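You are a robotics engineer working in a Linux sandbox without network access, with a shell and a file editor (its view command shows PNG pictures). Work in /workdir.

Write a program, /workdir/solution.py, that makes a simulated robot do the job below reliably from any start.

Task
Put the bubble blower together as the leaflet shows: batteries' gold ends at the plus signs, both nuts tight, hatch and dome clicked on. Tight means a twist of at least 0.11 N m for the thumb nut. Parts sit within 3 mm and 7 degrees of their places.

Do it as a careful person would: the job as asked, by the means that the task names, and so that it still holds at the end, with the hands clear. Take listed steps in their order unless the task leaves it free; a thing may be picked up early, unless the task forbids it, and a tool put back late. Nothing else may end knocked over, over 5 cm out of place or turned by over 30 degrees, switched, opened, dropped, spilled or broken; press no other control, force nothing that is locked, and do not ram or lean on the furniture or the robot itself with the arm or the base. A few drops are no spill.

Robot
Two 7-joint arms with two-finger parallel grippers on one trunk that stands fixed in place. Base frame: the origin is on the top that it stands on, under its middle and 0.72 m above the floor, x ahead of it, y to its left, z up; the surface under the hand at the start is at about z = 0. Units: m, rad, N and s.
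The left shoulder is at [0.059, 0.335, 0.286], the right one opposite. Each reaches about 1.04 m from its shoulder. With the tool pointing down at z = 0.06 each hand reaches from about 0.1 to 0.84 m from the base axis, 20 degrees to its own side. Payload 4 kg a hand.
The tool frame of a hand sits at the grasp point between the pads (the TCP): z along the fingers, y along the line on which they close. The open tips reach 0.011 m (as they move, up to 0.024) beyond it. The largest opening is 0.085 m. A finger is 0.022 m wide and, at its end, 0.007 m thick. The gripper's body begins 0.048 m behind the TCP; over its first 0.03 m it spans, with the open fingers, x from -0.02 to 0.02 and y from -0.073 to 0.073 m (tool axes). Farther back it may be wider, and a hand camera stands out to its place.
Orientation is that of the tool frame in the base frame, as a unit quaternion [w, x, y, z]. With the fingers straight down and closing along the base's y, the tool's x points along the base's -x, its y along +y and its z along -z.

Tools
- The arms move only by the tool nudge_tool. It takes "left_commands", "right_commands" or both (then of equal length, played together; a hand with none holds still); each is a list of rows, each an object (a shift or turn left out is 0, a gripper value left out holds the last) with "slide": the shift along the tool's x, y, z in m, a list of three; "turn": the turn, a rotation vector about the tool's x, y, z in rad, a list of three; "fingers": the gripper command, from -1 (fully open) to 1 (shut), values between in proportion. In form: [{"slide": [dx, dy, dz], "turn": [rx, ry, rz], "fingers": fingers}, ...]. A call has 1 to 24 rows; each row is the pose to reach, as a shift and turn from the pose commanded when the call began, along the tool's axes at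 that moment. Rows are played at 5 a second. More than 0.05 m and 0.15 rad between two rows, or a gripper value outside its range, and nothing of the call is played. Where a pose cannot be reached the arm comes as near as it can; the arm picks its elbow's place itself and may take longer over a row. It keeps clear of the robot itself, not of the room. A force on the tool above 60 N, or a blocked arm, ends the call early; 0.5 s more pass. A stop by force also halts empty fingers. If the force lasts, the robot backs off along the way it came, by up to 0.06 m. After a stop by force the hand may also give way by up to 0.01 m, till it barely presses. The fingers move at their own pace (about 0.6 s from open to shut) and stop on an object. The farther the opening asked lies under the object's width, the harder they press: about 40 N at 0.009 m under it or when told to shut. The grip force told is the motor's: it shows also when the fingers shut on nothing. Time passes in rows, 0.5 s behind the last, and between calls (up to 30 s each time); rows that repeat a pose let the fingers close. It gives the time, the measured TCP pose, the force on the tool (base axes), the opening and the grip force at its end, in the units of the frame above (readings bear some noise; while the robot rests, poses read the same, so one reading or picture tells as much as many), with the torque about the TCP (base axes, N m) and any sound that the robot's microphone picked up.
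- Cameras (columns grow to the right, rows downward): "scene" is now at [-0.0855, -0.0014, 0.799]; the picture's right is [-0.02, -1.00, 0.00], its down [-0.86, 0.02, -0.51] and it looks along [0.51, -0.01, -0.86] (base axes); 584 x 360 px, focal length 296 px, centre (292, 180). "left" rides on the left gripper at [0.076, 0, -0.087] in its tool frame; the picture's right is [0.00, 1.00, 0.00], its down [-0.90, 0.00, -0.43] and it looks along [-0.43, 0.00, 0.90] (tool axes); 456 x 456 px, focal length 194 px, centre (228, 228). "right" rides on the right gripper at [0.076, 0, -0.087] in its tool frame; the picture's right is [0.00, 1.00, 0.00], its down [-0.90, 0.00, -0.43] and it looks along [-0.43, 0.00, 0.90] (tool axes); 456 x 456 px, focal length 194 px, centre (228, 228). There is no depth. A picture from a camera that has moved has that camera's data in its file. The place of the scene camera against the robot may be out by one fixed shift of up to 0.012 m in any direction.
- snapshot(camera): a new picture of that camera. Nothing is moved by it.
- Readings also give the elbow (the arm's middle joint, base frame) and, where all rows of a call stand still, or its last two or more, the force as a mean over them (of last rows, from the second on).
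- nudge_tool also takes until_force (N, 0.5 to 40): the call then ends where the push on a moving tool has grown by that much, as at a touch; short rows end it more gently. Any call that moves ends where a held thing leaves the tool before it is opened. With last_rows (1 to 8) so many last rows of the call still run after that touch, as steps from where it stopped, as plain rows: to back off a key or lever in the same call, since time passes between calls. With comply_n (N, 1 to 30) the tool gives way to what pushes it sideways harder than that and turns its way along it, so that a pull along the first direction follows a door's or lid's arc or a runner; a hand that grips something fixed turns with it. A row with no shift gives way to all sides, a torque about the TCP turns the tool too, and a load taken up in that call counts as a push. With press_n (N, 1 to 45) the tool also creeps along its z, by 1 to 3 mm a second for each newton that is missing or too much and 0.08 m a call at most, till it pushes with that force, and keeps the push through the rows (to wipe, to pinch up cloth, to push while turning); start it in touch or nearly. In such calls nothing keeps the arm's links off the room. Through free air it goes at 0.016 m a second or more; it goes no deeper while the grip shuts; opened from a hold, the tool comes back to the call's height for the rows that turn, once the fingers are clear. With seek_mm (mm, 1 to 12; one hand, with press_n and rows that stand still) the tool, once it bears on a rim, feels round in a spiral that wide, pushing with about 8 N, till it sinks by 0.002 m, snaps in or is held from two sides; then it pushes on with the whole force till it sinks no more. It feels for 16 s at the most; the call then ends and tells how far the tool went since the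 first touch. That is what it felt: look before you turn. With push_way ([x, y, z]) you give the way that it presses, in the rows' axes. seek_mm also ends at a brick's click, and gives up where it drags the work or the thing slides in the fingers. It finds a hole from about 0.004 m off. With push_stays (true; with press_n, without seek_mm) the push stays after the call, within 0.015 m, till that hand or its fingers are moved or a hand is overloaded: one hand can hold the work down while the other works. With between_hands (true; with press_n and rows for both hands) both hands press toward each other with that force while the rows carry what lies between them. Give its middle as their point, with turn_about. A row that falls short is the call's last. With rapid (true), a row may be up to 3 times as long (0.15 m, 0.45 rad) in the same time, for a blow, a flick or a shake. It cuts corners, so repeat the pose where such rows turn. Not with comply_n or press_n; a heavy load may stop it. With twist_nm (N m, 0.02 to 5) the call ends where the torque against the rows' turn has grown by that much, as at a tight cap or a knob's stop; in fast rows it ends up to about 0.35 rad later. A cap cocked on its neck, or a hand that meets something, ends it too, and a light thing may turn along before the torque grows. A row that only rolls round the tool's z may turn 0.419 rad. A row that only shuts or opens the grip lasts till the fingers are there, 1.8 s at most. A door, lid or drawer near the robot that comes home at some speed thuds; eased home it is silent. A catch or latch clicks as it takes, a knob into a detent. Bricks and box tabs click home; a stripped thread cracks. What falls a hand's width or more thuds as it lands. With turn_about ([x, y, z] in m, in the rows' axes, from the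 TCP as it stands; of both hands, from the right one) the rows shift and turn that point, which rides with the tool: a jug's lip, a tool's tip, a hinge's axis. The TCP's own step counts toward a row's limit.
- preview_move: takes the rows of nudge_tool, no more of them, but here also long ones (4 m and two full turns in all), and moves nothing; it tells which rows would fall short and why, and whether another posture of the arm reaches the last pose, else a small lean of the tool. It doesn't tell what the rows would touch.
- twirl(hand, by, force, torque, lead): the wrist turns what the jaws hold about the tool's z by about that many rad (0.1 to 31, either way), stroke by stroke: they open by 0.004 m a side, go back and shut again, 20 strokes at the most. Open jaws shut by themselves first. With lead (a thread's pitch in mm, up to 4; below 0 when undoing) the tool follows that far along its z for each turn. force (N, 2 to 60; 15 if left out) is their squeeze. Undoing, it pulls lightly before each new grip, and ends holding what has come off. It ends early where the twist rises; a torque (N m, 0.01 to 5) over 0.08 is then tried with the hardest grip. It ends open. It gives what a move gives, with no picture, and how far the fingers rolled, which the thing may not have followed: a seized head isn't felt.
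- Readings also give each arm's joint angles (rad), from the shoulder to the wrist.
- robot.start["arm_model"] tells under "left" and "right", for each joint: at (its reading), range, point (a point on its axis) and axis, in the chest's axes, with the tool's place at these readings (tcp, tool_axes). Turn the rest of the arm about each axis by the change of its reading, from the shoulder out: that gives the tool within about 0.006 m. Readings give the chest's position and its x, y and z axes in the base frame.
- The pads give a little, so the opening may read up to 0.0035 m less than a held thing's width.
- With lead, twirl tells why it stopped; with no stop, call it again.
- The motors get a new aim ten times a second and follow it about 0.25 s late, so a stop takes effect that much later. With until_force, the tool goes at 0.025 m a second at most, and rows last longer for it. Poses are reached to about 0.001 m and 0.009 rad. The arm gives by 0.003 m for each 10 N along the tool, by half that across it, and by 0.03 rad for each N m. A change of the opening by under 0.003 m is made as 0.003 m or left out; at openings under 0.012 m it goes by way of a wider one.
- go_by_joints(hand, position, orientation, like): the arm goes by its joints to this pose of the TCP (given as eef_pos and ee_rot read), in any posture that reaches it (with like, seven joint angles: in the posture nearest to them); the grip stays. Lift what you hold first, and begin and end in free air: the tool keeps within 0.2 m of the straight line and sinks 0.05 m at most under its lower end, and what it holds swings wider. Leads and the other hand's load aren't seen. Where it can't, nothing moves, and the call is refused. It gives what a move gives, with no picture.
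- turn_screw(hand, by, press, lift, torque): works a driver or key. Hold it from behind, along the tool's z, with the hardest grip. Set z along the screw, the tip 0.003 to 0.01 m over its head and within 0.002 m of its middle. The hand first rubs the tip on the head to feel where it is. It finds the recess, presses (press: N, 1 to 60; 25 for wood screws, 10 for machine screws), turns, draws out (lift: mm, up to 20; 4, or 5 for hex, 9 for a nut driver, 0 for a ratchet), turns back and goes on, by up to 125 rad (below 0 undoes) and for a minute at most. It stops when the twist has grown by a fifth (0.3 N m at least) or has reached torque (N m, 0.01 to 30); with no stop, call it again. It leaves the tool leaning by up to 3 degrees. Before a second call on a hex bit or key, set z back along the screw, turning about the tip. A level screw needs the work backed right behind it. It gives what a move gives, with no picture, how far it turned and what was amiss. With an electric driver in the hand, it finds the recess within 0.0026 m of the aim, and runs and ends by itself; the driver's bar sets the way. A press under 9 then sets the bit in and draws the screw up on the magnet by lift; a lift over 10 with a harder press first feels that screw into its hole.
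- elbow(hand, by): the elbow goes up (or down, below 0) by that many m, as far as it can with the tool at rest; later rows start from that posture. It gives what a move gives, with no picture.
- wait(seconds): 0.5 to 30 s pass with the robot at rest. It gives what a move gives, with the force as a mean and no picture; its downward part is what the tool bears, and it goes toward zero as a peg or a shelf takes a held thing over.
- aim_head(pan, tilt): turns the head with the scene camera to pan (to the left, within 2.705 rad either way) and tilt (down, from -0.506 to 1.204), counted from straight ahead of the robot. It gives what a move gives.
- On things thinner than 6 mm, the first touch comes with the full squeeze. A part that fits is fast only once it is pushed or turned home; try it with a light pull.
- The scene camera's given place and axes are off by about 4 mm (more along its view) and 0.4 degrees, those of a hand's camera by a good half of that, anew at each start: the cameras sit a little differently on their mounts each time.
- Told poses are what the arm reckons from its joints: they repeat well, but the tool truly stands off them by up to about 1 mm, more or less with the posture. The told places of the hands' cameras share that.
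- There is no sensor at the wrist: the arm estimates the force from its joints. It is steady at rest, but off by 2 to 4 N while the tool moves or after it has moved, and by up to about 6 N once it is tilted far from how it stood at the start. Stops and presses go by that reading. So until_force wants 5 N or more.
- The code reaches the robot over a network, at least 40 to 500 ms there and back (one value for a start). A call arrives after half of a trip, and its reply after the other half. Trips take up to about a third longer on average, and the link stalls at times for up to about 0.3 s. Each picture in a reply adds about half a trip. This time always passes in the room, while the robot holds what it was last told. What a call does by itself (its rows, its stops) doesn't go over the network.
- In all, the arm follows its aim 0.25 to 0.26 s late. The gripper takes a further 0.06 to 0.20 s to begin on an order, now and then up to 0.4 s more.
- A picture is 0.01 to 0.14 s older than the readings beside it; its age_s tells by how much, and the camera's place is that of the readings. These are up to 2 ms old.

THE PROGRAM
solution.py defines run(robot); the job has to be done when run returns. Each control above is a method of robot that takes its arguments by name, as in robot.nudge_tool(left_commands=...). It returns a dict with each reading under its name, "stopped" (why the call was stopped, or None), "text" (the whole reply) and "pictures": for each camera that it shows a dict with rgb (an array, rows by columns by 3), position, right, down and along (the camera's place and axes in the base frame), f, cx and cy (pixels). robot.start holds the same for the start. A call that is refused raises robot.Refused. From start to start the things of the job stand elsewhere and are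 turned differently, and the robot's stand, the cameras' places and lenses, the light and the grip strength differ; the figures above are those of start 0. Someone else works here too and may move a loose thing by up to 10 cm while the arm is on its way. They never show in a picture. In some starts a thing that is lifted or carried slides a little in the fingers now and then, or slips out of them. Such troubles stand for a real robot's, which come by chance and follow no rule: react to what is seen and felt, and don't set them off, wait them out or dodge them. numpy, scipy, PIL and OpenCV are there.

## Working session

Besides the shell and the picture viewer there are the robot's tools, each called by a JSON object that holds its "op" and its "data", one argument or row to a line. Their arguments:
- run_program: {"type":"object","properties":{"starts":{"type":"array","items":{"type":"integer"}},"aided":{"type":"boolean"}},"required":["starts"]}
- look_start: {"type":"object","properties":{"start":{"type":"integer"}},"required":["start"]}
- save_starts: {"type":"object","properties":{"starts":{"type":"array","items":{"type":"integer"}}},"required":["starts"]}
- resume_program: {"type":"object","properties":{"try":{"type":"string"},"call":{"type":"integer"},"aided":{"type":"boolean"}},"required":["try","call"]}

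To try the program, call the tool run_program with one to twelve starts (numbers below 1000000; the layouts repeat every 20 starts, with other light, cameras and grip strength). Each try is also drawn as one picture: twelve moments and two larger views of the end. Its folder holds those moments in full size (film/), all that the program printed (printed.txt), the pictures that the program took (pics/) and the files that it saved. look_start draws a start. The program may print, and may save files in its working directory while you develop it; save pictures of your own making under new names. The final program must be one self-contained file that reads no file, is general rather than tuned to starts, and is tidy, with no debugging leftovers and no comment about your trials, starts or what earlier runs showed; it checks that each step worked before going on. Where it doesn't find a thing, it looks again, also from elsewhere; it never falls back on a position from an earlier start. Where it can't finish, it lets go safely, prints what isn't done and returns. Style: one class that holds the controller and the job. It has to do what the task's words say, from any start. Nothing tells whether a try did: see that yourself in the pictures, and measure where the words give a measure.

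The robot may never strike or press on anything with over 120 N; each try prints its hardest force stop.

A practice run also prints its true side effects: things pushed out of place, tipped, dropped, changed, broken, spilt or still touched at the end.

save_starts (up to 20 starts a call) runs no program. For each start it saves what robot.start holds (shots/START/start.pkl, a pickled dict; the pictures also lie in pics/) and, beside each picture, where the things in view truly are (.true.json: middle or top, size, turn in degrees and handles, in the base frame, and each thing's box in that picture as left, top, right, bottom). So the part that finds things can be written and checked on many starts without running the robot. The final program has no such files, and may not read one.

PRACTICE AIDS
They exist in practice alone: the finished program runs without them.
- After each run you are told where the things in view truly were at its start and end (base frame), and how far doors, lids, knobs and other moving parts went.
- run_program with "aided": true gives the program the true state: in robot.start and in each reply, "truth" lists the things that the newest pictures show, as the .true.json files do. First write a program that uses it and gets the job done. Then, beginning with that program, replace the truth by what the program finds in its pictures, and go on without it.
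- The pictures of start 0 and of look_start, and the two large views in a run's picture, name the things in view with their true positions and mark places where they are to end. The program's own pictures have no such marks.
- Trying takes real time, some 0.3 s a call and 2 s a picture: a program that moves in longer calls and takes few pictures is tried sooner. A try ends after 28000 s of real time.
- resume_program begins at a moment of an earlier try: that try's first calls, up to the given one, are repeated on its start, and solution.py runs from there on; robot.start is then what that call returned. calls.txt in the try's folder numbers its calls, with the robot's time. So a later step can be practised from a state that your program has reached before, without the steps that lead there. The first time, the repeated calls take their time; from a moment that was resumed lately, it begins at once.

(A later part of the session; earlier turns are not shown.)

```bash
cd /workdir && cat dev/geo.py dev/shapes.py
```

```text
import itertools
import math
from types import SimpleNamespace as Bag

import cv2
import numpy as np
from scipy import sparse
from scipy.spatial import ConvexHull, cKDTree
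from scipy.spatial.transform import Rotation

MM = 0.001
DEG = math.pi / 180


# ---------------------------------------------------------------- poses (4 x 4 matrices, m)

def shift(x=0.0, y=0.0, z=0.0):
    pose = np.eye(4)
    pose[:3, 3] = x, y, z
    return pose


def spin(x=0.0, y=0.0, z=0.0):
    """The turn by a rotation vector."""
    pose = np.eye(4)
    pose[:3, :3] = cv2.Rodrigues(np.array([x, y, z], float))[0]
    return pose


def raised(pose, by):
    return shift(z=by) @ pose


def frame(axes, position):
    """The pose with these axes (as rows) at this position."""
    pose = shift(*position)
    pose[:3, :3] = Rotation.from_matrix(np.array(axes, float).T).as_matrix()
    return pose


def inverse(pose):
    back = np.eye(4)
    back[:3, :3] = pose[:3, :3].T
    back[:3, 3] = -pose[:3, :3].T @ pose[:3, 3]
    return back


def apply(pose, points):
    return np.asarray(points, float) @ pose[:3, :3].T + pose[:3, 3]


def turn_of(pose):
    return Rotation.from_matrix(pose[:3, :3]).as_rotvec()


def step_of(pose):
    """A pose as six numbers: its shift and its rotation vector."""
    return np.r_[pose[:3, 3], turn_of(pose)]


def stepped(step):
    return shift(*step[:3]) @ spin(*step[3:])


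def yaw_of(pose):
    return math.atan2(pose[1, 0] - pose[0, 1], pose[0, 0] + pose[1, 1])


def tilt_of(pose):
    return math.acos(min(1.0, max(-1.0, pose[2, 2])))


def wrap(angle, period=2 * math.pi):
    return (angle + period / 2) % period - period / 2


def unit(vectors):
    return vectors / (np.linalg.norm(vectors, axis=-1, keepdims=True) + 1e-12)


# ---------------------------------------------------------------- solids (given in mm)

def ring(radius, count=24, x=0.0, y=0.0, phase=0.0):
    angles = phase + np.arange(count) * 2 * math.pi / count
    return np.column_stack([x + radius * np.cos(angles), y + radius * np.sin(angles)])


def rect(width, depth, x=0.0, y=0.0):
    return np.array([[-1, -1], [1, -1], [1, 1], [-1, 1]]) * [width / 2, depth / 2] + [x, y]


def grown(outline, by):
    """A counter-clockwise outline with each of its sides moved outward."""
    outline = np.asarray(outline, float)
    sides = unit(np.roll(outline, -1, 0) - outline)
    after = np.column_stack([sides[:, 1], -sides[:, 0]])
    before = np.roll(after, 1, 0)
    return outline + by * (after + before) / (1 + (after * before).sum(1))[:, None]


def sweep(outline, profile, paint, capped=True, place=None):
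    """The solid made by running a profile of (outward offset, height) round an outline."""
    count = len(outline)
    corners = np.vstack([np.column_stack([grown(outline, by), np.full(count, z)]) for by, z in profile])
    faces = [[k + i, k + (i + 1) % count, k + count + (i + 1) % count, k + count + i]
             for k in range(0, len(corners) - count, count) for i in range(count)]
    if capped:
        faces += [list(range(count))[::-1], list(range(len(corners) - count, len(corners)))]
    return corners if place is None else apply(place, corners), faces, paint


def prism(outline, low, high, paint, place=None):
    return sweep(outline, [(0, low), (0, high)], paint, place=place)


def patch(outline, height, paint, place=None):
    """A flat mark that lies on a face."""
    corners = np.column_stack([outline, np.full(len(outline), height + 0.05)])
    return corners if place is None else apply(place, corners), [list(range(len(outline)))], paint


def placed(solids, pose):
    """The solids moved to a pose (m)."""
    return [(apply(pose, points * MM) / MM, loops, paint) for points, loops, paint in solids]


def build(solids):
    """Joins solids into a mesh (m) with its faces' normals and paints, and its edges."""
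    corners, faces, paints, count = [], [], [], 0
    for points, loops, paint in solids:
        corners.append(points * MM)
        faces += [np.array(loop) + count for loop in loops]
        paints += [paint] * len(loops)
        count += len(points)
    corners = np.vstack(corners)
    sides = {}
    for k, face in enumerate(faces):
        for a, b in zip(face, np.roll(face, -1)):
            sides.setdefault((min(a, b), max(a, b)), []).append(k)
    edges = np.array([[a, b, owners[0], owners[-1]] for (a, b), owners in sides.items()])
    spans = np.array([np.cross(corners[f], np.roll(corners[f], -1, 0)).sum(0) for f in faces])
    normals, areas = unit(spans), np.linalg.norm(spans, axis=1) / 2
    bend = (normals[edges[:, 2]] * normals[edges[:, 3]]).sum(1)
    return Bag(corners=corners, faces=faces, normals=normals, areas=areas, paints=np.array(paints, float), edges=edges,
               first=np.array([f[0] for f in faces]), sharp=(bend < 0.8) | (edges[:, 2] == edges[:, 3]))


def cloud_of(mesh, spacing=2 * MM):
    """Points along all edges of a mesh and, more sparsely, on its broad level faces."""
    ends = mesh.corners[mesh.edges[:, :2]]
    points = [np.linspace(a, b, 2 + int(np.linalg.norm(b - a) / spacing)) for a, b in ends]
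    for k in np.flatnonzero((mesh.normals[:, 2] > 0.99) & (mesh.areas > 50 * spacing ** 2)):
        face = mesh.corners[mesh.faces[k]]
        outline = face[:, :2].astype(np.float32)
        grid = itertools.product(*(np.arange(low, high, 3 * spacing) for low, high in zip(outline.min(0), outline.max(0))))
        points += [[[x, y, face[0, 2]]] for x, y in grid if cv2.pointPolygonTest(outline, (float(x), float(y)), False) > 0]
    points = np.vstack(points)
    return points[np.unique(np.floor(points / spacing), axis=0, return_index=True)[1]]


def resting_faces(mesh):
    """The outward normals of the faces of a mesh's hull on which it stays lying."""
    centre = np.average([mesh.corners[face].mean(0) for face in mesh.faces], 0, mesh.areas)
    hull = ConvexHull(mesh.corners)
    normals, triangles = hull.equations[:, :3], mesh.corners[hull.simplices] - centre
    sides = (np.cross(triangles, np.roll(triangles, -1, 1)) * normals[:, None]).sum(2)
    return normals[(sides > -1e-9).all(1) | (sides < 1e-9).all(1)]


# ---------------------------------------------------------------- the toy's parts (mm, z up from each one's foot)

# Paints are given for a picture in which the mat has a brightness of 100.
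BLUE, SKY, WHITE, STEEL, BRASS = (40, 71, 146), (77, 105, 153), (175, 175, 175), (110, 110, 114), (113, 89, 34)
PINK, GREEN, PURPLE, TEAL, RED = (168, 105, 134), (58, 105, 60), (84, 74, 120), (40, 88, 86), (117, 35, 37)
YELLOW, ORANGE, BLACK, SLATE, JADE = (149, 124, 40), (146, 80, 35), (30, 30, 32), (70, 70, 75), (48, 103, 68)
GOLD, SOOT = (97, 76, 21), (40, 40, 43)
OUTLINE = np.array([
    (99, 57.5), (99, 68), (94, 73), (57, 83), (21, 87), (-91, 87), (-107, 83), (-118, 72), (-122, 55), (-120, 31),
    (-111, 7), (-111, -79), (-105, -87), (-60, -87), (-53, -79), (-53, 7), (-46.5, 7),
    (-31.5, 7), (27, 7), (27, -39.5), (33.5, -45), (70.5, -45), (77, -39.5), (77, 7), (95, 15), (99, 21), (99, 32.5)])
STUDS = [(-101, 65), (71, 61)]
PEG = (-21.2, 37)
WINDOW = (-82, -47)
# A battery goes in flat end first and is let go just above its bed, as the fingers do not fit in beside it.
BATTERY_PATH = [(0.9, 0, 11.5), (0.9, 0, 7), (-1.3, 0, 7), (-1.3, 0, 7), (-1, 0, 4)]


def seat(x, y, z, yaw=0):
    return shift(x * MM, y * MM, z * MM) @ spin(z=yaw * DEG)


LEAFLET = [
    ("switch", seat(-64, 27, 3)), ("speaker", seat(-96, 28, 3)), ("motor", seat(-64, 67, 9)),
    ("nozzle", seat(91.2, 45, 3)), ("tank", seat(52, -20, 3)), ("pump", seat(59, 22, 3)),
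    ("trigger", seat(-39, 21, 4)),
    ("fan", seat(26, 46.5, 14)), ("small gear", seat(-4, 46.5, 14)), ("large gear", seat(-29, 46.5, 14)),
    ("battery", seat(-95, -47, 11, -90)), ("battery", seat(-69, -47, 11, 90)),
    ("cover", seat(0, 0, 15)),
    ("nut", seat(*STUDS[0], 36.3)), ("nut", seat(*STUDS[1], 36.3)),
    ("dome", seat(*PEG, 47.4)), ("hatch", seat(*WINDOW, 31.2))]
COVER_STEP = [name for name, _ in LEAFLET].index("cover")


def lying(height):
    return shift(z=height) @ spin(y=math.pi / 2)


def post(radius, low, high, paint, x=0.0, y=0.0, count=16):
    return prism(ring(radius, count, x, y), low, high, paint)


def block(width, depth, low, high, paint, x=0.0, y=0.0):
    return prism(rect(width, depth, x, y), low, high, paint)


def hole(radius):
    """The mouth of a bore in a part's underside."""
    return patch(ring(radius, 12), 0, BLACK, spin(x=math.pi))


def pocket(outline, floor, top):
    return sweep(outline, [(2.6, 3), (2.6, top), (1.5, top), (0, top - 1.2), (0, floor)], SKY, capped=False)


def stud_solids():
    return [solid for x, y in STUDS for solid in (
        post(4.5, 3, 31, SKY, x, y), sweep(ring(3.2, 16, x, y), [(0, 31), (0, 44), (-1.5, 46)], WHITE))]


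def body_solids():
    inner = grown(OUTLINE, -3)
    solids = [prism(OUTLINE, 0, 3, BLUE), block(21, 22, 0, 3, BLUE, 109.5, 45), *stud_solids()]
    solids += [prism(np.vstack([OUTLINE[run], inner[run][::-1]]), 0, 15, BLUE) for run in (slice(17), slice(17, None))]
    solids += [pocket(rect(27, 21, -64, 67), 9, 14), patch(rect(27, 21, -64, 67), 9, SKY),
               pocket(ring(12.8, 12, -96, 28), 3, 11), pocket(rect(13, 21, -64, 27), 3, 12),
               pocket(rect(21, 17, 59, 22), 3, 12), pocket(rect(33, 35, 52, -20), 3, 12)]
    for x, y, radius, foot, top in ((-29, 46.5, 5.6, 14, 27), (-4, 46.5, 5.6, 14, 27), (26, 46.5, 5.6, 14, 27),
                                    (-39, 21, 5, 4, 25)):
        solids += [post(radius, 3, foot, SKY, x, y),
                   sweep(ring(2, 12, x, y), [(0, foot), (0, top - 2.5), (-1, top)], STEEL)]
    for x, plus in ((-95, -1), (-69, 1)):
        solids += [block(10, 51, 3, 11, SKY, x, -47), patch(rect(8, 2, x, -47 + 17 * plus), 11, WHITE),
                   patch(rect(2, 8, x, -47 + 17 * plus), 11, WHITE)]
        for end in (-1, 1):
            solids += [block(2.2, 6, 3, 18, SKY, x + side, -47 + 19 * end) for side in (-8.6, 8.6)]
            solids.append(block(9.5, 2.5, 3, 21, BRASS if end == plus else STEEL, x, -47 + 27.1 * end))
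    guide = np.array([(87.6, 11), (90.6, 11), (90.6, 18.6), (95.7, 18.6), (95.7, 21.5), (87.6, 21.5)])
    return solids + [prism((guide * [1, side] + [0, 45])[::side], 3, 15, SKY) for side in (-1, 1)]


def cover_solids():
    dots = ((6.1, -69.7, 46.1), (8.1, 45.7, -9.2), (5.1, 60.7, -25.3), (4.1, 41.6, -30.3))
    return [prism(grown(OUTLINE, -0.3), 0, 20.5, BLUE), post(18, 20.5, 31.6, WHITE, *PEG, 32),
            sweep(ring(4.5, 16, *PEG), [(0, 31.6), (0, 38.5), (-1, 39.6)], WHITE),
            patch(rect(42, 58, *WINDOW), 20.5, SOOT),
            *[patch(ring(radius, 20, x, y), 20.5, WHITE) for radius, x, y in dots],
            *[patch(ring(3.9, 16, x, y), 20.5, BLACK) for x, y in STUDS],
            *[block(3.7, 38, 20.5, 21.2, SKY, x, 44.2) for x in (16.3, 26.3, 36.3)]]


def gear_solids(count, paint, phase=0.0):
    pitch = 1.25 * count
    tooth = np.array([(pitch - 2.8, -1.7), (pitch + 2, -0.6), (pitch + 2, 0.6), (pitch - 2.8, 1.7)])
    teeth = np.vstack([tooth @ spin(z=phase + 2 * math.pi * k / count)[:2, :2].T for k in range(count)])
    return [prism(teeth, 0, 5.8, paint), post(6, 5.8, 17, paint, count=24), patch(ring(2.2, 12), 17, BLACK),
            hole(2.2)]


def part_solids():
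    lobes = ring(1, 36) * (12.8 + 0.7 * np.cos(np.arange(36) * math.pi / 3))[:, None]
    blades = [prism(rect(11.3, 1.6, 10.65), 5.8, 16, TEAL, spin(z=k * math.pi / 6)) for k in range(12)]
    arm = np.array([(-5.8, -3), (-5.8, -39.4), (2.2, -46), (5.8, -43.5), (5.8, -3)])
    solids = {
        "body": body_solids(),
        "cover": cover_solids(),
        "switch": [block(11.9, 19.6, 0, 21.4, PURPLE), block(5.7, 7.5, 21.4, 24.1, BLACK)],
        "speaker": [post(12, 0, 20, SOOT, count=32), patch(ring(9.7, 24), 20.4, SLATE),
                    patch(ring(4.2, 16), 20.8, WHITE)],
        "motor": [block(22.2, 19.4, 0, 15.2, SLATE, 1.2), block(3, 19.4, 0, 15.2, BLACK, -11.4),
                  prism(ring(1, 8), 12.3, 28, STEEL, lying(7.8)), prism(ring(2.2, 12), 28, 41.5, WHITE, lying(7.8))],
        "nozzle": [block(4, 35.6, 0, 27, ORANGE, 2), patch(ring(8.6, 24), 28, BLACK, lying(13.5)),
                   sweep(ring(12, 32), [(0, 4), (0, 22), (2, 22), (2, 28)], ORANGE, place=lying(13.5))],
        "tank": [block(31.6, 33.5, 0, 20.8, PINK), post(7, 20.8, 26.3, WHITE, count=24)],
        "pump": [block(19.4, 15.7, 0, 21.5, GREEN), *[post(2.1, 21.5, 26.6, WHITE, x, 0, 12) for x in (-5, 5)]],
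        "trigger": [post(6.5, 0, 25, WHITE, count=24), patch(ring(2.2, 12), 25, SOOT), prism(arm, 0, 10, WHITE),
                    hole(2.2)],
        "fan": gear_solids(16, TEAL) + blades,
        "small gear": gear_solids(8, YELLOW, math.pi / 8),
        "large gear": gear_solids(12, RED),
        "battery": [prism(ring(7, 20), -25, 9.6, JADE, lying(7)), prism(ring(7, 20), 9.6, 23.2, BRASS, lying(7)),
                    prism(ring(2.7, 12), 23.2, 25, STEEL, lying(7))],
        "nut": [prism(lobes, 0, 14.7, YELLOW), hole(3)],
        "dome": [sweep(ring(16.4, 32), [(0, 0), (0, 10), (-2, 14), (-7, 16.5)], GOLD), hole(4)],
        "hatch": [block(48, 64, 5, 7, SKY), block(11.6, 31.6, 7, 19.5, SKY), block(41, 57, 0, 5, SKY)],
    }
    outside = [placed(solids[name], place) for name, place in LEAFLET if name in ("nozzle", "trigger", "cover")]
    solids["closed toy"] = sum(outside, [prism(OUTLINE, 0, 15, BLUE), block(21, 22, 0, 3, BLUE, 109.5, 45)] + stud_solids())
    return solids


def grip(width, yaws, heights, x=0.0, y=0.0):
    """The pads close across the y axis turned by each yaw (degrees), their tips at one of the heights."""
    return Bag(width=width * MM, yaws=np.array(yaws) * DEG, heights=np.array(heights) * MM, x=x * MM, y=y * MM)


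def pinch(width, way, low, high):
    """Two faces that can be gripped along an axis, or a cylinder round one (capital), and the patch between them."""
    axis = "xyz".index(way.lower())
    ways = np.eye(3)[[axis]] if way.islower() else np.insert(ring(1, 24)[:12], axis, 0, axis=1)
    steps = [np.linspace(a, b, 1 + round((b - a) / 1.5)) for a, b in zip(low, high)]
    return Bag(width=width * MM, ways=ways, patch=np.array(list(itertools.product(*steps))) * MM,
               least=8 if way.islower() else 3)


def round_pinch(width, low, high):
    return pinch(width, "Z", (0, 0, low), (0, 0, high))


def box_pinches(width, depth, low, high):
    return [pinch(width, "x", (0, -depth / 2, low), (0, depth / 2, high)),
            pinch(depth, "y", (-width / 2, 0, low), (width / 2, 0, high))]


def kind(looks, seats, depth, grips, pinches, rolls=1, proud=0):
    """How often its look and its seat repeat in a turn about z (0: round), and its look about x; how deep it goes
    in, and how much of that is left until it is fastened."""
    return Bag(looks=looks, seats=seats, depth=depth * MM, grips=grips, pinches=pinches, rolls=rolls, proud=proud * MM)


def catalogue():
    """Each kind's mesh, with the grips for putting it in and the pinches for picking it up when it lies askew."""
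    along, across, around = (0, 180), (90, 270), range(0, 360, 30)
    hub = round_pinch(12, 6, 17)
    kinds = {
        "body": kind(1, 1, 0, [], []),
        "closed toy": kind(1, 1, 0, [], []),
        "cover": kind(1, 1, 31, [grip(36, around, [23], *PEG)], [pinch(36, "Z", (*PEG, 21), (*PEG, 31))]),
        "switch": kind(2, 2, 9, [grip(20, along, [12, 14]), grip(12, across, [12, 14])], box_pinches(12, 20, 0, 21)),
        "speaker": kind(0, 12, 8, [grip(24, around, [11, 13.5])],
                        [round_pinch(24, 0, 20), pinch(20, "z", (-8, -8, 10), (8, 8, 10))]),
        "motor": kind(1, 1, 5, [grip(20, along, [7.5], 1)],
                      [pinch(20, "y", (-12, 0, 0), (12, 0, 15)), pinch(15.5, "z", (-12, -10, 7.7), (12, 10, 7.7)),
                       pinch(54.5, "x", (14.3, -2, 5.8), (14.3, 2, 9.8))], rolls=2),
        "nozzle": kind(1, 1, 12, [grip(36, along, [13.5], 5)],
                       [pinch(36, "y", (0, 0, 0), (4, 0, 27)), pinch(28, "X", (22, 0, 13.5), (28, 0, 13.5)),
                        pinch(28, "x", (14, -10, 3.5), (14, 10, 23.5))], rolls=2),
        "tank": kind(2, 2, 9, [grip(34, along, [13.5]), grip(32, across, [13.5])], box_pinches(32, 34, 0, 21)),
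        "pump": kind(2, 2, 9, [grip(16, along, [12, 14]), grip(20, across, [12, 14])], box_pinches(20, 16, 0, 21)),
        "trigger": kind(1, 1, 21, [grip(13, around, [12.5, 16])],
                        [round_pinch(13, 0, 25), pinch(12, "x", (0, -39, 0), (0, -7, 10)),
                         pinch(10, "z", (-6, -39, 5), (6, -7, 5))]),
        "fan": kind(16, 16, 13, [grip(32, range(15, 360, 30), [7.5])], [round_pinch(44, 0, 6), round_pinch(32, 6, 16)]),
        "small gear": kind(8, 8, 13, [grip(12, around, [7.5])], [hub, round_pinch(23.5, 0, 6)]),
        "large gear": kind(12, 12, 13, [grip(12, around, [7.5])], [hub, round_pinch(34, 0, 6)]),
        "battery": kind(1, 1, 10, [grip(14, along, [3.5])], [pinch(14, "X", (-23, 0, 7), (23, 0, 7))], rolls=0),
        "nut": kind(6, 12, 11, [grip(26.7, range(0, 360, 60), [4])],
                    [round_pinch(26, 0, 14), pinch(15, "z", (-9, -9, 7.4), (9, 9, 7.4))], proud=5),
        "dome": kind(0, 12, 10, [grip(32.8, around, [3])], [round_pinch(32.8, 0, 9)], proud=3),
        "hatch": kind(2, 2, 5, [grip(12, across, [8.5])], box_pinches(12, 32, 7, 19) + box_pinches(48, 64, 5, 7), proud=4),
    }
    shapes = {}
    for name, solids in part_solids().items():
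        mesh = shapes[name] = Bag(name=name, **vars(build(solids)), **vars(kinds[name]), aspects=None)
        mesh.path = np.array(BATTERY_PATH) * MM if name == "battery" else np.outer([mesh.depth + 1.5 * MM, 0], [0, 0, 1])
        mesh.box = np.array([mesh.corners.min(0), mesh.corners.max(0)])
        mesh.middle = mesh.box.mean(0)
        mesh.radius = np.linalg.norm(mesh.corners - mesh.middle, axis=1).max()
        mesh.palette, mesh.shades = np.unique(mesh.paints, axis=0, return_inverse=True)
        mesh.cloud, mesh.rests = cloud_of(mesh), resting_faces(mesh)
    return shapes
```

```bash
cd /workdir && cat dev/see.py
```

```text
# ---------------------------------------------------------------- matching meshes to pictures

OPPONENT = np.array([[1 / 3, 1 / 3, 1 / 3], [0.9, -0.9, 0.0], [0.45, 0.45, -0.9]])


def told_pose(picture):
    return frame([picture["right"], picture["down"], picture["along"]], picture["position"])


def make_view(picture, mount):
    """A white-balanced picture with its camera's told and corrected pose (x right, y down, z along)."""
    rgb = picture["rgb"].astype(np.float32)
    sample = rgb[::4, ::4].reshape(-1, 3) + 1
    grey = sample[(sample.max(1) < 1.3 * sample.min(1)) & (sample.min(1) > 40) & (sample.max(1) < 250)]
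    if len(grey) > 200:
        rgb = rgb / np.median(grey / grey.mean(1, keepdims=True), 0).astype(np.float32)
    tones = cv2.GaussianBlur(rgb @ OPPONENT.T.astype(np.float32), (0, 0), 0.6)
    told = told_pose(picture)
    return Bag(rgb=rgb, tones=tones, told=told, camera=told @ mount, f=picture["f"], size=np.array(rgb.shape[1::-1]),
               centre=np.array([picture["cx"], picture["cy"]]) - 0.5, screens=[])


def to_pixels(view, points):
    """Pixels of points that are given in the camera's frame."""
    return view.centre + view.f * points[..., :2] / np.maximum(points[..., 2:], 1e-4)


def project(view, points):
    return to_pixels(view, apply(inverse(view.camera), points))


def cast(view, pixels, height):
    """Where the rays through pixels meet a level plane."""
    pixels = np.asarray(pixels, float)
    rays = np.concatenate([(pixels - view.centre) / view.f, np.ones(pixels.shape[:-1] + (1,))], -1)
    rays = rays @ view.camera[:3, :3].T
    return view.camera[:3, 3] + rays * ((height - view.camera[2, 3]) / np.minimum(rays[..., 2:], -1e-3))


def look_up(image, pixels):
    pixels = pixels.astype(np.float32)
    return cv2.remap(image, pixels[..., 0], pixels[..., 1], cv2.INTER_LINEAR, borderMode=cv2.BORDER_REPLICATE)


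def clipped(polygon, near=0.01):
    """The part of a polygon (camera's frame) that lies in front of the lens."""
    kept = []
    for a, b in zip(polygon, np.roll(polygon, -1, 0)):
        if a[2] >= near:
            kept.append(a)
        if (a[2] >= near) != (b[2] >= near):
            kept.append(a + (b - a) * (near - a[2]) / (b[2] - a[2]))
    return np.array(kept).reshape(-1, 3)


def render(view, things, zoom=2, whole=False):
    """Face numbers and inverse depths of (mesh, pose) pairs, in a window round the first or in the whole picture."""
    to_camera = inverse(view.camera)
    span = np.array([[0, 0], view.size]) if whole else project(view, apply(things[0][1], things[0][0].corners))
    low = np.clip(np.floor(span.min(0)) - 3, 0, view.size - 1)
    size = ((np.clip(np.ceil(span.max(0)) + 4, low + 1, view.size) - low) * zoom).astype(int)
    numbers = np.full(size[::-1], -1, np.int32)
    nearness = np.zeros(size[::-1], np.float32)
    across, down = [((low[k] + np.arange(size[k]) / zoom - view.centre[k]) / view.f).astype(np.float32) for k in (0, 1)]
    count = 0
    for mesh, pose in things:
        seen = to_camera @ pose
        corners, normals = apply(seen, mesh.corners), mesh.normals @ seen[:3, :3].T
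        pixels = (to_pixels(view, corners) - low) * zoom
        offsets = (normals * corners[mesh.first]).sum(1)
        behind = corners[:, 2].min() < 0.01
        hidden = not behind and ((pixels.max(0) < 0).any() or (pixels.min(0) > size).any())
        for k in [] if hidden else np.flatnonzero(offsets < -1e-5):
            polygon = pixels[mesh.faces[k]]
            if behind:
                polygon = (to_pixels(view, clipped(corners[mesh.faces[k]])) - low) * zoom
                if len(polygon) < 3:
                    continue
            polygon = np.round(polygon * 16).astype(np.int32)
            x, y, w, h = cv2.boundingRect(polygon)
            x0, y0, x1, y1 = max(x >> 4, 0), max(y >> 4, 0), min((x + w >> 4) + 2, size[0]), min((y + h >> 4) + 2, size[1])
            if x0 >= x1 or y0 >= y1:
                continue
            mask = cv2.fillPoly(np.zeros((y1 - y0, x1 - x0), np.uint8), [polygon - (x0 * 16, y0 * 16)], 1, shift=4)
            a, b, c = (normals[k] / offsets[k]).tolist()
            plane = np.minimum(a * across[x0:x1] + (b * down[y0:y1, None] + c),
                               1 / max(corners[mesh.faces[k], 2].min(), 0.01))
            front = (mask > 0) & (plane > nearness[y0:y1, x0:x1])
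            nearness[y0:y1, x0:x1][front] = plane[front]
            numbers[y0:y1, x0:x1][front] = count + k
        count += len(mesh.faces)
    return Bag(numbers=numbers, nearness=nearness, low=low, zoom=zoom,
               paints=np.vstack([mesh.paints for mesh, _ in things] + [[0, 0, 0]]),
               normals=np.vstack([mesh.normals @ pose[:3, :3].T for mesh, pose in things] + [[0, 0, 0]]))


def edge_marks(view, mesh, pose, others=(), spacing=2.0):
    """Points on the mesh's visible edges, their directions, and the change of colour expected across them."""
    seen = inverse(view.camera) @ pose
    corners = apply(seen, mesh.corners)
    front = ((mesh.normals @ seen[:3, :3].T) * corners[mesh.first]).sum(1) < 0
    one, two = front[mesh.edges[:, 2]], front[mesh.edges[:, 3]]
    edges = mesh.edges[(one != two) | (one & mesh.sharp)]
    ends = to_pixels(view, corners)[edges[:, :2]]
    lengths = np.minimum(np.linalg.norm(ends[:, 1] - ends[:, 0], axis=1), 600)
    counts = np.where(lengths > 0.8, np.maximum(1, np.round(lengths / spacing)), 0).astype(int)
    which = np.repeat(np.arange(len(edges)), counts)
    share = (np.arange(len(which)) - np.repeat(np.cumsum(counts) - counts, counts) + 0.5) / counts[which]
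    ways = mesh.corners[edges[which, 1]] - mesh.corners[edges[which, 0]]
    marks = Bag(points=mesh.corners[edges[which, 0]] + share[:, None] * ways, ways=unit(ways),
                edges=edges[which, :2], share=share)
    local, pixels, normals = place_marks(view, marks, pose)
    drawing = render(view, [(mesh, pose), *others, *view.screens])

    def read(image, offset):
        spots = np.round((pixels + offset * normals - drawing.low) * drawing.zoom).astype(int)
        return image[np.clip(spots[:, 1], 0, image.shape[0] - 1), np.clip(spots[:, 0], 0, image.shape[1] - 1)]

    numbers = np.array([read(drawing.numbers, offset) for offset in (-0.8, 0.8, -2.0, 2.0)])
    depths = 1 / np.maximum([read(drawing.nearness, offset) for offset in (-0.8, 0.8, -2.0, 2.0)], 1e-3)
    left, right = numbers[:2]
    foreign = numbers >= len(mesh.faces)
    keep = (local[:, 2] > 0.02) & ((pixels > 3) & (pixels < view.size - 4)).all(1)
    keep &= depths[:2].max(0) > local[:, 2] - 0.8 * MM
    keep &= ~(foreign & (depths < local[:, 2] - 5 * MM)).any(0)
    keep &= ((numbers >= 0) & ~foreign)[:2].any(0)
    alike = (drawing.paints[left] == drawing.paints[right]).all(1)
    keep &= ~(alike & ((drawing.normals[left] * drawing.normals[right]).sum(1) > 0.9)
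              & (np.abs(depths[0] - depths[1]) < 3 * MM))
    change = (drawing.paints[right] - drawing.paints[left]) @ OPPONENT.T
    change[(left < 0) | (right < 0), 0] = 0
    marks.change = unit(change) * (np.linalg.norm(change, axis=1, keepdims=True) > 22)
    marks.worth = np.where(alike, 0.4, 1.0) * np.minimum(1, lengths[which] / spacing)
    return Bag(**{name: values[keep] for name, values in vars(marks).items()})


def place_marks(view, marks, pose):
    """The marks in the camera's frame, their pixels, and their edges' normals in the picture."""
    seen = inverse(view.camera) @ pose
    local = apply(seen, marks.points)
    pixels = to_pixels(view, local)
    along = unit(to_pixels(view, local + 1e-4 * marks.ways @ seen[:3, :3].T) - pixels)
    return local, pixels, np.column_stack([along[:, 1], -along[:, 0]])


def edge_profiles(view, marks, pixels, normals, reach):
    """How strong a fitting edge is at half-pixel steps across each mark."""
    offsets = np.arange(-2 * reach - 2, 2 * reach + 3) / 2
    spots = pixels[:, None] + offsets[:, None] * normals[:, None]
    aside = 0.7 * normals[:, None, ::-1] * [1, -1]
    tones = (look_up(view.tones, spots + aside) + look_up(view.tones, spots - aside)) / 2
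    slopes = (tones[:, 2:] - tones[:, :-2]) / (tones[:, :, 0].mean(1) + 15)[:, None, None]
    sizes = np.linalg.norm(slopes, axis=2)
    agreement = (slopes * marks.change[:, None]).sum(2) / (sizes + 1e-6)
    return offsets[1:-1], sizes * np.where(marks.change.any(1)[:, None], np.clip(0.4 + 1.5 * agreement, 0, 1), 1)


def edge_peaks(view, marks, pose, reach):
    """Candidate edges across each mark, and how the marks move with a step of the pose."""
    local, pixels, normals = place_marks(view, marks, pose)
    offsets, strength = edge_profiles(view, marks, pixels, normals, reach)
    before, at, after = strength[:, :-2], strength[:, 1:-1], strength[:, 2:]
    places = offsets[1:-1] + 0.25 * np.clip((after - before) / np.maximum(2 * at - before - after, 1e-6), -1, 1)
    weights = ((at > before) & (at >= after)) * at ** 2 / (at ** 2 + 0.06 ** 2)
    pull = np.column_stack([normals, -(normals * local[:, :2]).sum(1) / local[:, 2]]) * (view.f / local[:, 2:])
    own_pull = pull @ (inverse(view.camera) @ pose)[:3, :3]
    return Bag(places=places, weights=weights, worth=marks.worth, pull=own_pull,
               by_pose=np.hstack([own_pull, np.cross(marks.points, own_pull)]),
               by_camera=-np.hstack([pull, np.cross(local, pull)]))


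def soft_match(peaks, moved, blur):
    """Each mark's weighted offset to the edges near it once it has moved, and the trust in that."""
    weights = peaks.weights * np.exp(-0.5 * ((peaks.places - moved[:, None]) / blur) ** 2)
    total = weights.sum(1)
    return (weights * peaks.places).sum(1) / (total + 1e-9), peaks.worth * total / (total + 0.15)


def solve_step(blocks, stiffness, error, blurs):
    """The step that lays marks on edges. Blocks are (peaks, Jacobian); a prior pulls the error to zero."""
    step = np.zeros(len(error))
    for blur in blurs:
        matrix, vector = stiffness.copy(), -stiffness @ error
        for peaks, jacobian in blocks:
            offsets, trust = soft_match(peaks, jacobian @ step, blur)
            weighted = jacobian.T * (trust / max(blur, 1.5) ** 2)
            matrix += weighted @ jacobian
            vector += weighted @ offsets
        step = np.linalg.solve(matrix, vector)
    return step


COARSE = ((8, (4.0, 3.0, 2.0)), (4, (1.6, 1.1, 0.8)), (2, (0.7, 0.6)))
FINE = COARSE[1:]


def spread(across, up, tilt, yaw):
    """How far a thing's middle may be off, across and up in mm, and its tilt and yaw in degrees."""
    return np.array([across * MM, across * MM, up * MM, tilt * DEG, tilt * DEG, yaw * DEG])


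def share_matched(blocks, step):
    """The share of the marks that lie on an edge after the step."""
    matched = sum(soft_match(peaks, jacobian @ step, 0.6)[1].sum() for peaks, jacobian in blocks)
    return matched / (sum(peaks.worth.sum() for peaks, _ in blocks) + 2)


def fit(views, mesh, guess, sigmas, others=(), rounds=FINE):
    """The pose near the guess at which the mesh's edges lie on those in the views, and the share that does."""
    pose, turn = guess, guess[:3, :3]
    to_base = np.block([[turn, turn @ np.cross(np.eye(3), mesh.middle).T], [0 * turn, turn]])
    stiffness = to_base.T @ np.diag(sigmas ** -2) @ to_base
    for reach, blurs in rounds:
        found = [(view, edge_marks(view, mesh, pose, others)) for view in views]
        found = [edge_peaks(view, marks, pose, reach) for view, marks in found if len(marks.worth) > 8]
        blocks = [(peaks, peaks.by_pose) for peaks in found]
        step = solve_step(blocks, stiffness, step_of(inverse(guess) @ pose), blurs)
        pose = pose @ stepped(step)
    return pose, share_matched(blocks, step)


def fit_mount(views, mesh, guess, sigmas, others):
    """Like fit, but also finds how the camera sits off its told place. Gives the pose, that offset and the share."""
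    pose, mount = guess, np.zeros(6)
    stiffness = np.diag(np.r_[sigmas, spread(2.5, 2.5, 0.3, 0.3)] ** -2)
    for reach, blurs in COARSE[:1] * 2 + FINE:
        blocks = []
        for view in views:
            view.camera = view.told @ stepped(mount)
            marks = edge_marks(view, mesh, pose, others)
            if len(marks.worth) > 8:
                peaks = edge_peaks(view, marks, pose, reach)
                blocks.append((peaks, np.hstack([peaks.by_pose, peaks.by_camera])))
        step = solve_step(blocks, stiffness, np.r_[step_of(inverse(guess) @ pose), mount], blurs)
        pose, mount = pose @ stepped(step[:6]), mount + step[6:]
    for view in views:
        view.camera = view.told @ stepped(mount)
    return pose, stepped(mount), share_matched(blocks, step)


def apart(view, mesh, one, other):
    """How many pixels the mesh's corners lie apart between two poses."""
    gaps = project(view, apply(one, mesh.corners)) - project(view, apply(other, mesh.corners))
    return math.sqrt((gaps ** 2).sum(1).mean())
```

```bash
cd /workdir && cat dev/find.py
```

```text
# ---------------------------------------------------------------- finding things in pictures

MAT_TOP = 0.006
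MAT = np.array([[0.07, -0.205], [0.97, 0.145]])
BENCH = np.array([[0.0, -0.27], [1.02, 0.39]])
STAND = np.array([(-205, 0), (-350, 268), (-402, 0)])
FIXTURES = build([prism(STAND, 308, 732, WHITE, frame([(0, 1, 0), (0, 0, 1), (1, 0, 0)], (0, 0, 0))),
                  post(56, 0, 700, WHITE), *[post(62, 0, 300, WHITE, 59, y) for y in (-335, 335)]])
CELL, TILE = 1.5 * MM, 3 * MM
BEARINGS = 8
FACE_WORTH = 0.12
EDGE_TOLL = 0.45


def inside(box, points, margin=0.0):
    return ((points[..., :2] > box[0] + margin) & (points[..., :2] < box[1] - margin)).all(-1)


def widen(mask, pixels):
    return cv2.dilate(mask.astype(np.float32), np.ones((2 * pixels + 1,) * 2))


def is_grey(paint):
    return np.ptp(paint) < 10


def likeness(view, paint):
    """How well each pixel fits a paint, from 0 to 1."""
    key = tuple(paint)
    if key not in view.likes:
        tone = OPPONENT @ paint
        tint = complex(*tone[1:]) / (tone[0] + 21)
        if is_grey(paint):
            misfit = (np.abs(view.tints) / 0.16) ** 2 + (np.log(view.light / float(tone[0] + 10)) / 0.5) ** 2
        else:
            error = view.tints / tint - 1
            misfit = (error.real / 0.33) ** 2 + (error.imag / (0.06 + 0.035 / abs(tint))) ** 2
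        view.likes[key] = np.exp(-misfit ** 2 / 4).astype(np.float32)
    return view.likes[key]


def measure(view):
    """Adds to a view each pixel's tint and brightness against the mat, and how well it passes for the bare bench."""
    if hasattr(view, "bench"):
        return
    tones = view.tones
    floor = cast(view, np.stack(np.meshgrid(*map(np.arange, view.size)), -1), 0.0)
    view.clear = 1 - widen(render(view, view.screens, 1, True).numbers >= 0, 4)
    bare = inside(BENCH, floor, 0.03) & (np.hypot(tones[..., 1], tones[..., 2]) < 0.1 * tones[..., 0]) & (view.clear > 0)
    level = np.median((tones[..., 0] / np.where(inside(MAT, floor), 1, 1.87))[bare]) if bare.sum() > 500 else 70
    tones = tones * np.float32(100 / level)
    view.light, view.likes = tones[..., 0] + 10, {}
    view.tints = (tones[..., 1] + 1j * tones[..., 2]) / (tones[..., 0] + 21)
    around = cv2.medianBlur(np.clip(view.light / 1.5, 1, 255).astype(np.uint8), 61) * np.float32(1.5)
    contrast = np.log(view.light / around)
    contrast[(contrast > 0) & ~inside(MAT, floor, 4 * MM)] = 0
    misfit = (np.abs(view.tints) / 0.16) ** 2 + (contrast / np.where(contrast > 0, 0.2, 0.5)) ** 2
    view.bench = np.exp(-misfit ** 2 / 4).astype(np.float32)


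def explain(view, known):
    """Notes for each pixel how well the bench or one of the known (mesh, pose) pairs accounts for it."""
    measure(view)
    view.plain, view.covered = view.bench, np.zeros_like(view.bench)
    if known:
        drawing = render(view, known, 1, True)
        palette, shades = np.unique(drawing.paints, axis=0, return_inverse=True)
        shades = np.where(drawing.numbers < 0, -1, shades.ravel()[drawing.numbers])
        view.plain, view.covered = view.bench * widen(shades < 0, 2), widen(shades >= 0, 4)
        for shade in np.unique(shades[shades >= 0]):
            view.plain = np.maximum(view.plain, likeness(view, palette[shade]) * widen(shades == shade, 3))
    view.plain = np.minimum(1, np.maximum(view.plain, likeness(view, BLUE) * view.covered))


def sample(view, image, points):
    """An image's values at a grid of points, and how freely the view shows each of them."""
    local = apply(inverse(view.camera), points)
    pixels = to_pixels(view, local)
    shown = (local[..., 2] > 0.04) & ((pixels > 1) & (pixels < view.size - 2)).all(-1)
    pixels = np.clip(pixels, 0, view.size)
    return look_up(image, pixels), look_up(view.clear, pixels) * shown * np.minimum(1, 0.25 / np.abs(local[..., 2])) ** 2


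def chart(views, images, grid):
    """The mean of the views' images at a grid of points."""
    values, weights = np.moveaxis([sample(view, image, grid) for view, image in zip(views, images)], 1, 0)
    return (values * weights).sum(0) / (weights.sum(0) + 0.15)


def level_grid(height):
    """Points over the whole bench, a tile apart."""
    x, y = np.meshgrid(*(np.arange(low, high, TILE) for low, high in BENCH.T))
    return np.stack([x, y, np.full_like(x, height)], -1)


def relief_of(known):
    """The height of the bench, or of the known (mesh, pose) pairs on it, at each tile."""
    grid = level_grid(0.0)
    view = Bag(camera=frame(np.diag([1, -1, -1]), (*grid[-1, 0, :2], 50.0)), f=50.0 / TILE, centre=np.zeros(2),
               size=np.array(grid.shape[1::-1]))
    nearness = render(view, [*known, (FIXTURES, np.eye(4))], 1, True).nearness[::-1]
    return np.maximum(50.0 - 1 / np.maximum(nearness, 0.01), MAT_TOP * inside(MAT, grid)).astype(np.float32)


def height_at(relief, points):
    column, row = np.clip(np.rint((points[..., :2] - BENCH[0]) / TILE), 0, np.array(relief.shape[::-1]) - 1).astype(int).T
    return relief[row, column]


def disc(radius):
    return cv2.getStructuringElement(cv2.MORPH_ELLIPSE, (2 * round(radius / TILE) + 1,) * 2)


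def evidence(view, mesh):
    """Pixels that have the mesh's main paint and are not accounted for; for a grey mesh also corners on the bench."""
    paint = mesh.paints[0]
    if not is_grey(paint):
        return likeness(view, paint) * (1 - view.plain)
    greyness = np.exp(-(np.abs(view.tints) / 0.16) ** 4 / 4).astype(np.float32)
    corners = cv2.cornerMinEigenVal(np.log(view.light), 7) * (1 - view.covered) * (1 - widen(1 - greyness, 5))
    own = np.max([likeness(view, paint) for paint in mesh.palette], 0)
    return np.maximum(own * (1 - view.plain), 0.6 * corners / (corners + 0.001))


def likely_spots(views, mesh, relief, count):
    """The points over the bench, and over what stands on it, at which the views show most evidence of the mesh."""
    images, ceiling = [evidence(view, mesh) for view in views], cv2.dilate(relief, disc(0.6 * mesh.radius))
    grids = np.array([level_grid(height) for height in np.arange(13, 70, 12) * MM])
    charts = np.array([cv2.GaussianBlur(chart(views, images, grid) ** 2, (0, 0), 0.45 * mesh.radius / TILE) for grid in grids])
    charts *= (grids[..., 2] < np.minimum(ceiling, 0.06) + 14 * MM) & (grids[..., 2] > cv2.erode(relief, disc(9 * MM)))
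    spots, least = [], max(0.003, 0.1 * charts.max())
    while len(spots) < count and charts.max() > least:
        spots.append(grids[np.unravel_index(charts.argmax(), charts.shape)])
        charts[np.linalg.norm((grids - spots[-1])[..., :2], axis=-1) < mesh.radius + 12 * MM] = 0
    return spots


def sphere(count):
    """Directions spread evenly."""
    z = 1 - (2 * np.arange(count) + 1) / count
    angles = np.arange(count) * math.pi * (3 - math.sqrt(5))
    return np.column_stack([np.sqrt(1 - z ** 2) * np.cos(angles), np.sqrt(1 - z ** 2) * np.sin(angles), z])


def facing(way):
    """Axes (as rows) whose third one points this way."""
    side = unit(np.cross([0.31, 0.95, 0.02], way))
    return np.array([side, np.cross(way, side), way])


def face_marks(view, mesh, pose, others=(), zoom=1):
    """Points all over the mesh's visible faces (its own frame), and the place of each one's paint in its palette."""
    drawing = render(view, [(mesh, pose), *others, *view.screens], zoom)
    rows, columns = np.nonzero((drawing.numbers >= 0) & (drawing.numbers < len(mesh.faces)))
    rays = np.column_stack([(np.column_stack([columns, rows]) / zoom + drawing.low - view.centre) / view.f, np.ones(len(rows))])
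    points = apply(inverse(pose) @ view.camera, rays / drawing.nearness[rows, columns, None])
    return points, mesh.shades.ravel()[drawing.numbers[rows, columns]]


def aspects_of(mesh, count=70):
    """Marks on the edges and faces that the mesh shows from each of many sides, with the mm or mm2 each stands for."""
    if not mesh.aspects:
        sides, found = sphere(110), []
        for side in sides:
            view = Bag(camera=frame(facing(-side), mesh.middle + 0.3 * side), f=300.0, size=np.array([120, 120]),
                       centre=np.array([60.0, 60.0]), screens=[])
            marks, (points, shades) = edge_marks(view, mesh, np.eye(4)), face_marks(view, mesh, np.eye(4))
            on_edges = np.searchsorted(np.cumsum(marks.worth), (np.arange(count) + 0.5) / count * marks.worth.sum())
            on_faces = ((np.arange(count) * 0.618034) % 1 * len(points)).astype(int)
            found.append((np.vstack([marks.points[on_edges], points[on_faces]]) - mesh.middle, marks.ways[on_edges],
                          shades[on_faces], np.repeat([2 * marks.worth.sum(), FACE_WORTH * len(points)], count) / count))
        points, ways, shades, weights = map(np.array, zip(*found))
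        mesh.aspects = Bag(sides=sides, points=points, ways=ways, shades=shades, weights=weights)
    return mesh.aspects


def attitudes(mesh):
    """Rotation matrices that cover the ways in which the mesh can lie and look different."""
    turns = []
    for tilt in range(0, 181, 15):
        count = max(1, round(24 * math.sin(tilt * DEG) / (mesh.looks or 24)))
        for bearing in np.arange(count) * 2 * math.pi / count / (mesh.looks or 1):
            lean = spin(y=tilt * DEG) @ spin(z=bearing)
            if mesh.rolls == 1 or lean[2, 2] > -0.01 and (mesh.rolls or abs(lean[2, 1]) < 0.01):
                turns += [(spin(z=yaw * DEG) @ lean)[:3, :3] for yaw in range(0, 360, 15)]
    return np.array(turns)


def righted(mesh, pose):
    """Of the poses in which the mesh looks the same, the most upright one."""
    if mesh.rolls == 1:
        return pose
    roll = math.atan2(-pose[2, 1], pose[2, 2])
    if mesh.rolls:
        roll -= wrap(roll, 2 * math.pi / mesh.rolls)
    return pose @ shift(*mesh.middle) @ spin(x=roll) @ shift(*-mesh.middle)


def features(view, mesh, spot, axes, half):
    """Maps round a spot, square to the line of sight: edges by bearing, then what each of the mesh's paints gains."""
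    cells = np.arange(-half, half + 1) * CELL
    grid = spot + cells[None, :, None] * axes[0] + cells[:, None, None] * axes[1]
    tones, shown = sample(view, view.tones, grid)
    slopes = [cv2.Sobel(tones, cv2.CV_32F, *way) / (4 * (tones[..., :1] + 15)) for way in ((1, 0), (0, 1))]
    bearings = ring(1, 2 * BEARINGS)[:BEARINGS]
    sizes = np.array([np.linalg.norm(slopes[1] * x - slopes[0] * y, axis=2) for x, y in bearings])
    sizes *= (sizes / (sizes.max(0) + 1e-6)) ** 4
    maps = [size ** 2 / (size ** 2 + 0.12 ** 2) - EDGE_TOLL for size in sizes]
    maps += [sample(view, likeness(view, paint) - view.plain, grid)[0] for paint in mesh.palette]
    return np.array([cv2.GaussianBlur(layer, (0, 0), 0.6) for layer in maps]) * (shown > 0)


def search(views, mesh, spot, ceiling, count=6):
    """The best distinct poses of the mesh near a spot, with its foot between the table and a ceiling."""
    aspects, turns = aspects_of(mesh), attitudes(mesh)
    reach, size = math.ceil((0.4 * mesh.radius + 5 * MM) / CELL), math.ceil(mesh.radius / CELL)
    across = np.arange(2 - reach, reach - 1) * CELL
    offsets = np.array(list(itertools.product(across, across, np.arange(-9, 10, 3) * MM)))
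    tables = []
    for view in views:
        axes = facing(unit(spot - view.camera[:3, 3]))
        maps = features(view, mesh, spot, axes, size + reach)
        windows = np.lib.stride_tricks.sliding_window_view(maps, (2 * reach + 1,) * 2, (1, 2))
        seen = axes @ turns
        side = (-seen[:, 2] @ aspects.sides.T).argmax(1)
        flat = seen[:, :2].transpose(0, 2, 1)
        cells, ways = np.rint(aspects.points[side] @ flat / CELL).astype(int) + size, aspects.ways[side] @ flat
        bearings = np.rint(np.arctan2(ways[..., 1], ways[..., 0]) / math.pi * BEARINGS).astype(int) % BEARINGS
        index = np.ravel_multi_index((np.hstack([bearings, BEARINGS + aspects.shades[side]]), cells[..., 1], cells[..., 0]),
                                     windows.shape[:3], "clip")
        marks = sparse.csr_matrix((aspects.weights[side].ravel().astype(np.float32), index.ravel(),
                                   np.arange(len(turns) + 1) * index.shape[1]), (len(turns), np.prod(windows.shape[:3])))
        moved = np.clip(np.rint(offsets @ axes[:2].T / CELL).astype(int) + reach, 0, 2 * reach)
        tables.append((marks @ windows.reshape(marks.shape[1], -1), moved[:, 1] * (2 * reach + 1) + moved[:, 0]))
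    best = np.argsort(-sum(table.max(1) for table, _ in tables))[:500]
    scores = sum(table[best][:, moved] for table, moved in tables)
    feet = spot[2] + offsets[:, 2] + (turns[best, 2] @ (mesh.corners - mesh.middle).T).min(1)[:, None]
    scores[(feet < -2.5 * MM) | (feet > ceiling + 2.5 * MM)] = -np.inf
    poses, clouds = [], []
    for k in np.argsort(-scores.max(1))[:120]:
        pose = frame(turns[best[k]].T, spot + offsets[scores[k].argmax()]) @ shift(*-mesh.middle)
        if len(poses) < count and all(differ(mesh, pose, other) > 25 * DEG for other in poses):
            poses.append(pose)
    return poses


def differ(mesh, one, other):
    """The angle between two poses of a mesh, apart from turns that leave its look the same."""
    change = inverse(righted(mesh, one)) @ righted(mesh, other)
    return max(tilt_of(change), abs(wrap(yaw_of(change), 2 * math.pi / mesh.looks)) if mesh.looks else 0)


def paint_likeness(view, mesh, pose, others):
    """How well each pixel that the mesh would fill at a pose has the paint due there, and those rows and columns."""
    points, shades = face_marks(view, mesh, pose, others)
    column, row = np.clip(np.rint(project(view, apply(pose, points))), 0, view.size - 1).astype(int).T
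    likes = np.array([likeness(view, paint)[row, column] for paint in mesh.palette])
    return likes[shades, np.arange(len(shades))], (row, column)


def judge(views, mesh, pose, others):
    """How much of the views the mesh accounts for at a pose: mm of edges and mm2 of faces, less those it gets wrong."""
    score, total = 0.0, 0.02
    for view in views:
        marks = edge_marks(view, mesh, pose, others)
        if len(marks.worth) > 8:
            scale = np.linalg.norm(apply(pose, mesh.middle) - view.camera[:3, 3]) / view.f / MM
            trust = soft_match(edge_peaks(view, marks, pose, 2), np.zeros(len(marks.worth)), 0.7)[1]
            likes, pixels = paint_likeness(view, mesh, pose, others)
            gain = (likes - view.plain[pixels]).sum()
            score += (2 * scale * (trust - EDGE_TOLL * marks.worth).sum() + FACE_WORTH * scale ** 2 * gain) / scale
            total += 1 / scale
    return score / total


def paint_share(views, mesh, pose, others):
    """How many pixels the mesh would fill in the views at a pose, and how well they have its paints."""
    likes = [paint_likeness(view, mesh, pose, others)[0] for view in views]
    count = sum(map(len, likes))
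    return count, sum(map(np.sum, likes)) / (count + 1)


def best_views(views, point, radius, count=4, least=0.0):
    """The views that show all of a ball best, from 0 (far off or hidden) to 1."""
    for view in views:
        measure(view)
    probes = point + np.column_stack([ring(radius, 8), np.zeros(8)])
    shown = np.array([sample(view, view.clear, probes[None])[1].min() for view in views])
    return [views[k] for k in np.argsort(-shown)[:count] if shown[k] > max(least, 0.3 * shown.max())]


def settled(mesh, pose, ground):
    """The pose tipped onto the nearest face that the mesh can rest on, and set down at a height."""
    normal, middle = pose[:3, :3] @ mesh.rests[(mesh.rests @ pose[2, :3]).argmin()], apply(pose, mesh.middle)
    tip = unit(np.cross(normal, [0, 0, -1])) * math.acos(min(1.0, -normal[2]))
    pose = shift(*middle) @ spin(*tip) @ shift(*-middle) @ pose
    return shift(z=ground - apply(pose, mesh.corners)[:, 2].min()) @ pose


def rested(mesh, pose):
    """The pose made exactly level on the mat or the table if it is nearly so, or seems to be sunk into them."""
    pose = righted(mesh, pose)
    level = righted(mesh, settled(mesh, pose, MAT_TOP * inside(MAT, apply(pose, mesh.middle))))
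    gaps = (apply(pose, mesh.corners) - apply(level, mesh.corners))[:, 2]
    return level if np.ptp(gaps) < 2.5 * MM and -5 * MM < gaps.mean() < 2 * MM else pose


def refine(views, mesh, guess, relief, others):
    """Fits the mesh as lying flat and, where the ground is uneven, as leaning. Gives the better of these."""
    middle, floor, found = apply(guess, mesh.middle), cv2.erode(relief, disc(TILE)), []
    starts = [(settled(mesh, guess, height_at(relief, middle)), spread(2.5, 1.2, 1, 8), 0)]
    if np.ptp(height_at(relief, middle + 1.15 * (apply(guess, mesh.cloud) - middle))) > 2 * MM:
        starts.append((guess, spread(2.5, 2.5, 8, 8), 12))
    for start, sigmas, toll in starts:
        pose, share = fit(views, mesh, start, sigmas, others)
        cloud = apply(pose, mesh.cloud)
        toll += 10 * max(0, (height_at(floor, cloud) - cloud[:, 2]).max() / MM - 2.5)
        toll += 4 * (tilt_of(righted(mesh, pose)) > 120 * DEG)
        found.append(Bag(mesh=mesh, pose=righted(mesh, pose), share=share, score=judge(views, mesh, pose, others) - toll))
    return max(found, key=lambda find: find.score)


def locate(views, mesh, spot, relief, others):
    """Poses of the mesh near a spot, with their scores and their shares of matched edges."""
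    views, ceiling = best_views(views, spot, mesh.radius), height_at(cv2.dilate(relief, disc(mesh.radius)), spot)
    found = [refine(views, mesh, guess, relief, others) for guess in (search(views, mesh, spot, ceiling) if views else [])]
    best = max(found, key=lambda find: find.score, default=None)
    for flip in math.pi * np.eye(3) if best and best.share > 0.5 else []:
        guess = best.pose @ shift(*mesh.middle) @ spin(*flip) @ shift(*-mesh.middle)
        found.append(refine(views, mesh, guess, relief, others))
    return found


def stencil(outline, mesh, yaw, border):
    """A filter that answers to an area with this outline (mm), in a mesh that is turned by yaw about its middle."""
    half = math.ceil(mesh.radius / TILE) + 3
    outline = np.rint(16 * ((outline * MM - mesh.middle[:2]) @ spin(z=yaw)[:2, :2].T / TILE + half))
    shape = cv2.fillPoly(np.zeros((2 * half + 1,) * 2, np.float32), [outline.astype(np.int32)], 1, shift=4)
    return (2 * shape - widen(shape, border)) / shape.sum()


def locate_shell(views, mesh, heights):
    """Poses of the body, the cover or both, near one of the heights, that fit a blue area and the cover's white boss."""
    blues = [np.maximum(likeness(view, BLUE), likeness(view, SKY)) * (1 - view.plain) for view in views]
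    whites, yaws, found = [likeness(view, WHITE) for view in views], np.arange(0, 360, 5) * DEG, []
    for height in heights if views else []:
        grid = level_grid(height + 16 * MM)
        layers = [(chart(views, blues, grid), OUTLINE, 4)]
        if mesh.name != "body":
            layers.append((chart(views, whites, level_grid(height + mesh.box[1, 2] - 8 * MM)), ring(19, 16, *PEG), 2))
        scores = np.array([sum(cv2.filter2D(layer.astype(np.float32), -1, stencil(outline, mesh, yaw, border),
                                            borderType=cv2.BORDER_CONSTANT) for layer, outline, border in layers)
                           for yaw in yaws])
        for _ in range(3):
            turn, row, column = np.unravel_index(scores.argmax(), scores.shape)
            spot = grid[row, column]
            near = best_views(views, spot, 0.03, 3)
            if scores.max() > 0.2 and near:
                guess = shift(*spot[:2], height) @ spin(z=yaws[turn]) @ shift(*-mesh.middle[:2])
                sigmas = spread(6, 2, 1, 4) if height == MAT_TOP else spread(6, 8, 6, 4)
                pose, share = fit(near, mesh, guess, sigmas, (), COARSE[:1] * 2 + COARSE)
                found.append(Bag(mesh=mesh, pose=pose, share=share, score=judge(near, mesh, pose, ())))
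            alike = np.abs(wrap(yaws - yaws[turn]))[:, None, None] < 20 * DEG
            scores[alike & (np.linalg.norm(grid - spot, axis=-1) < 0.05)] = 0
    return found
```

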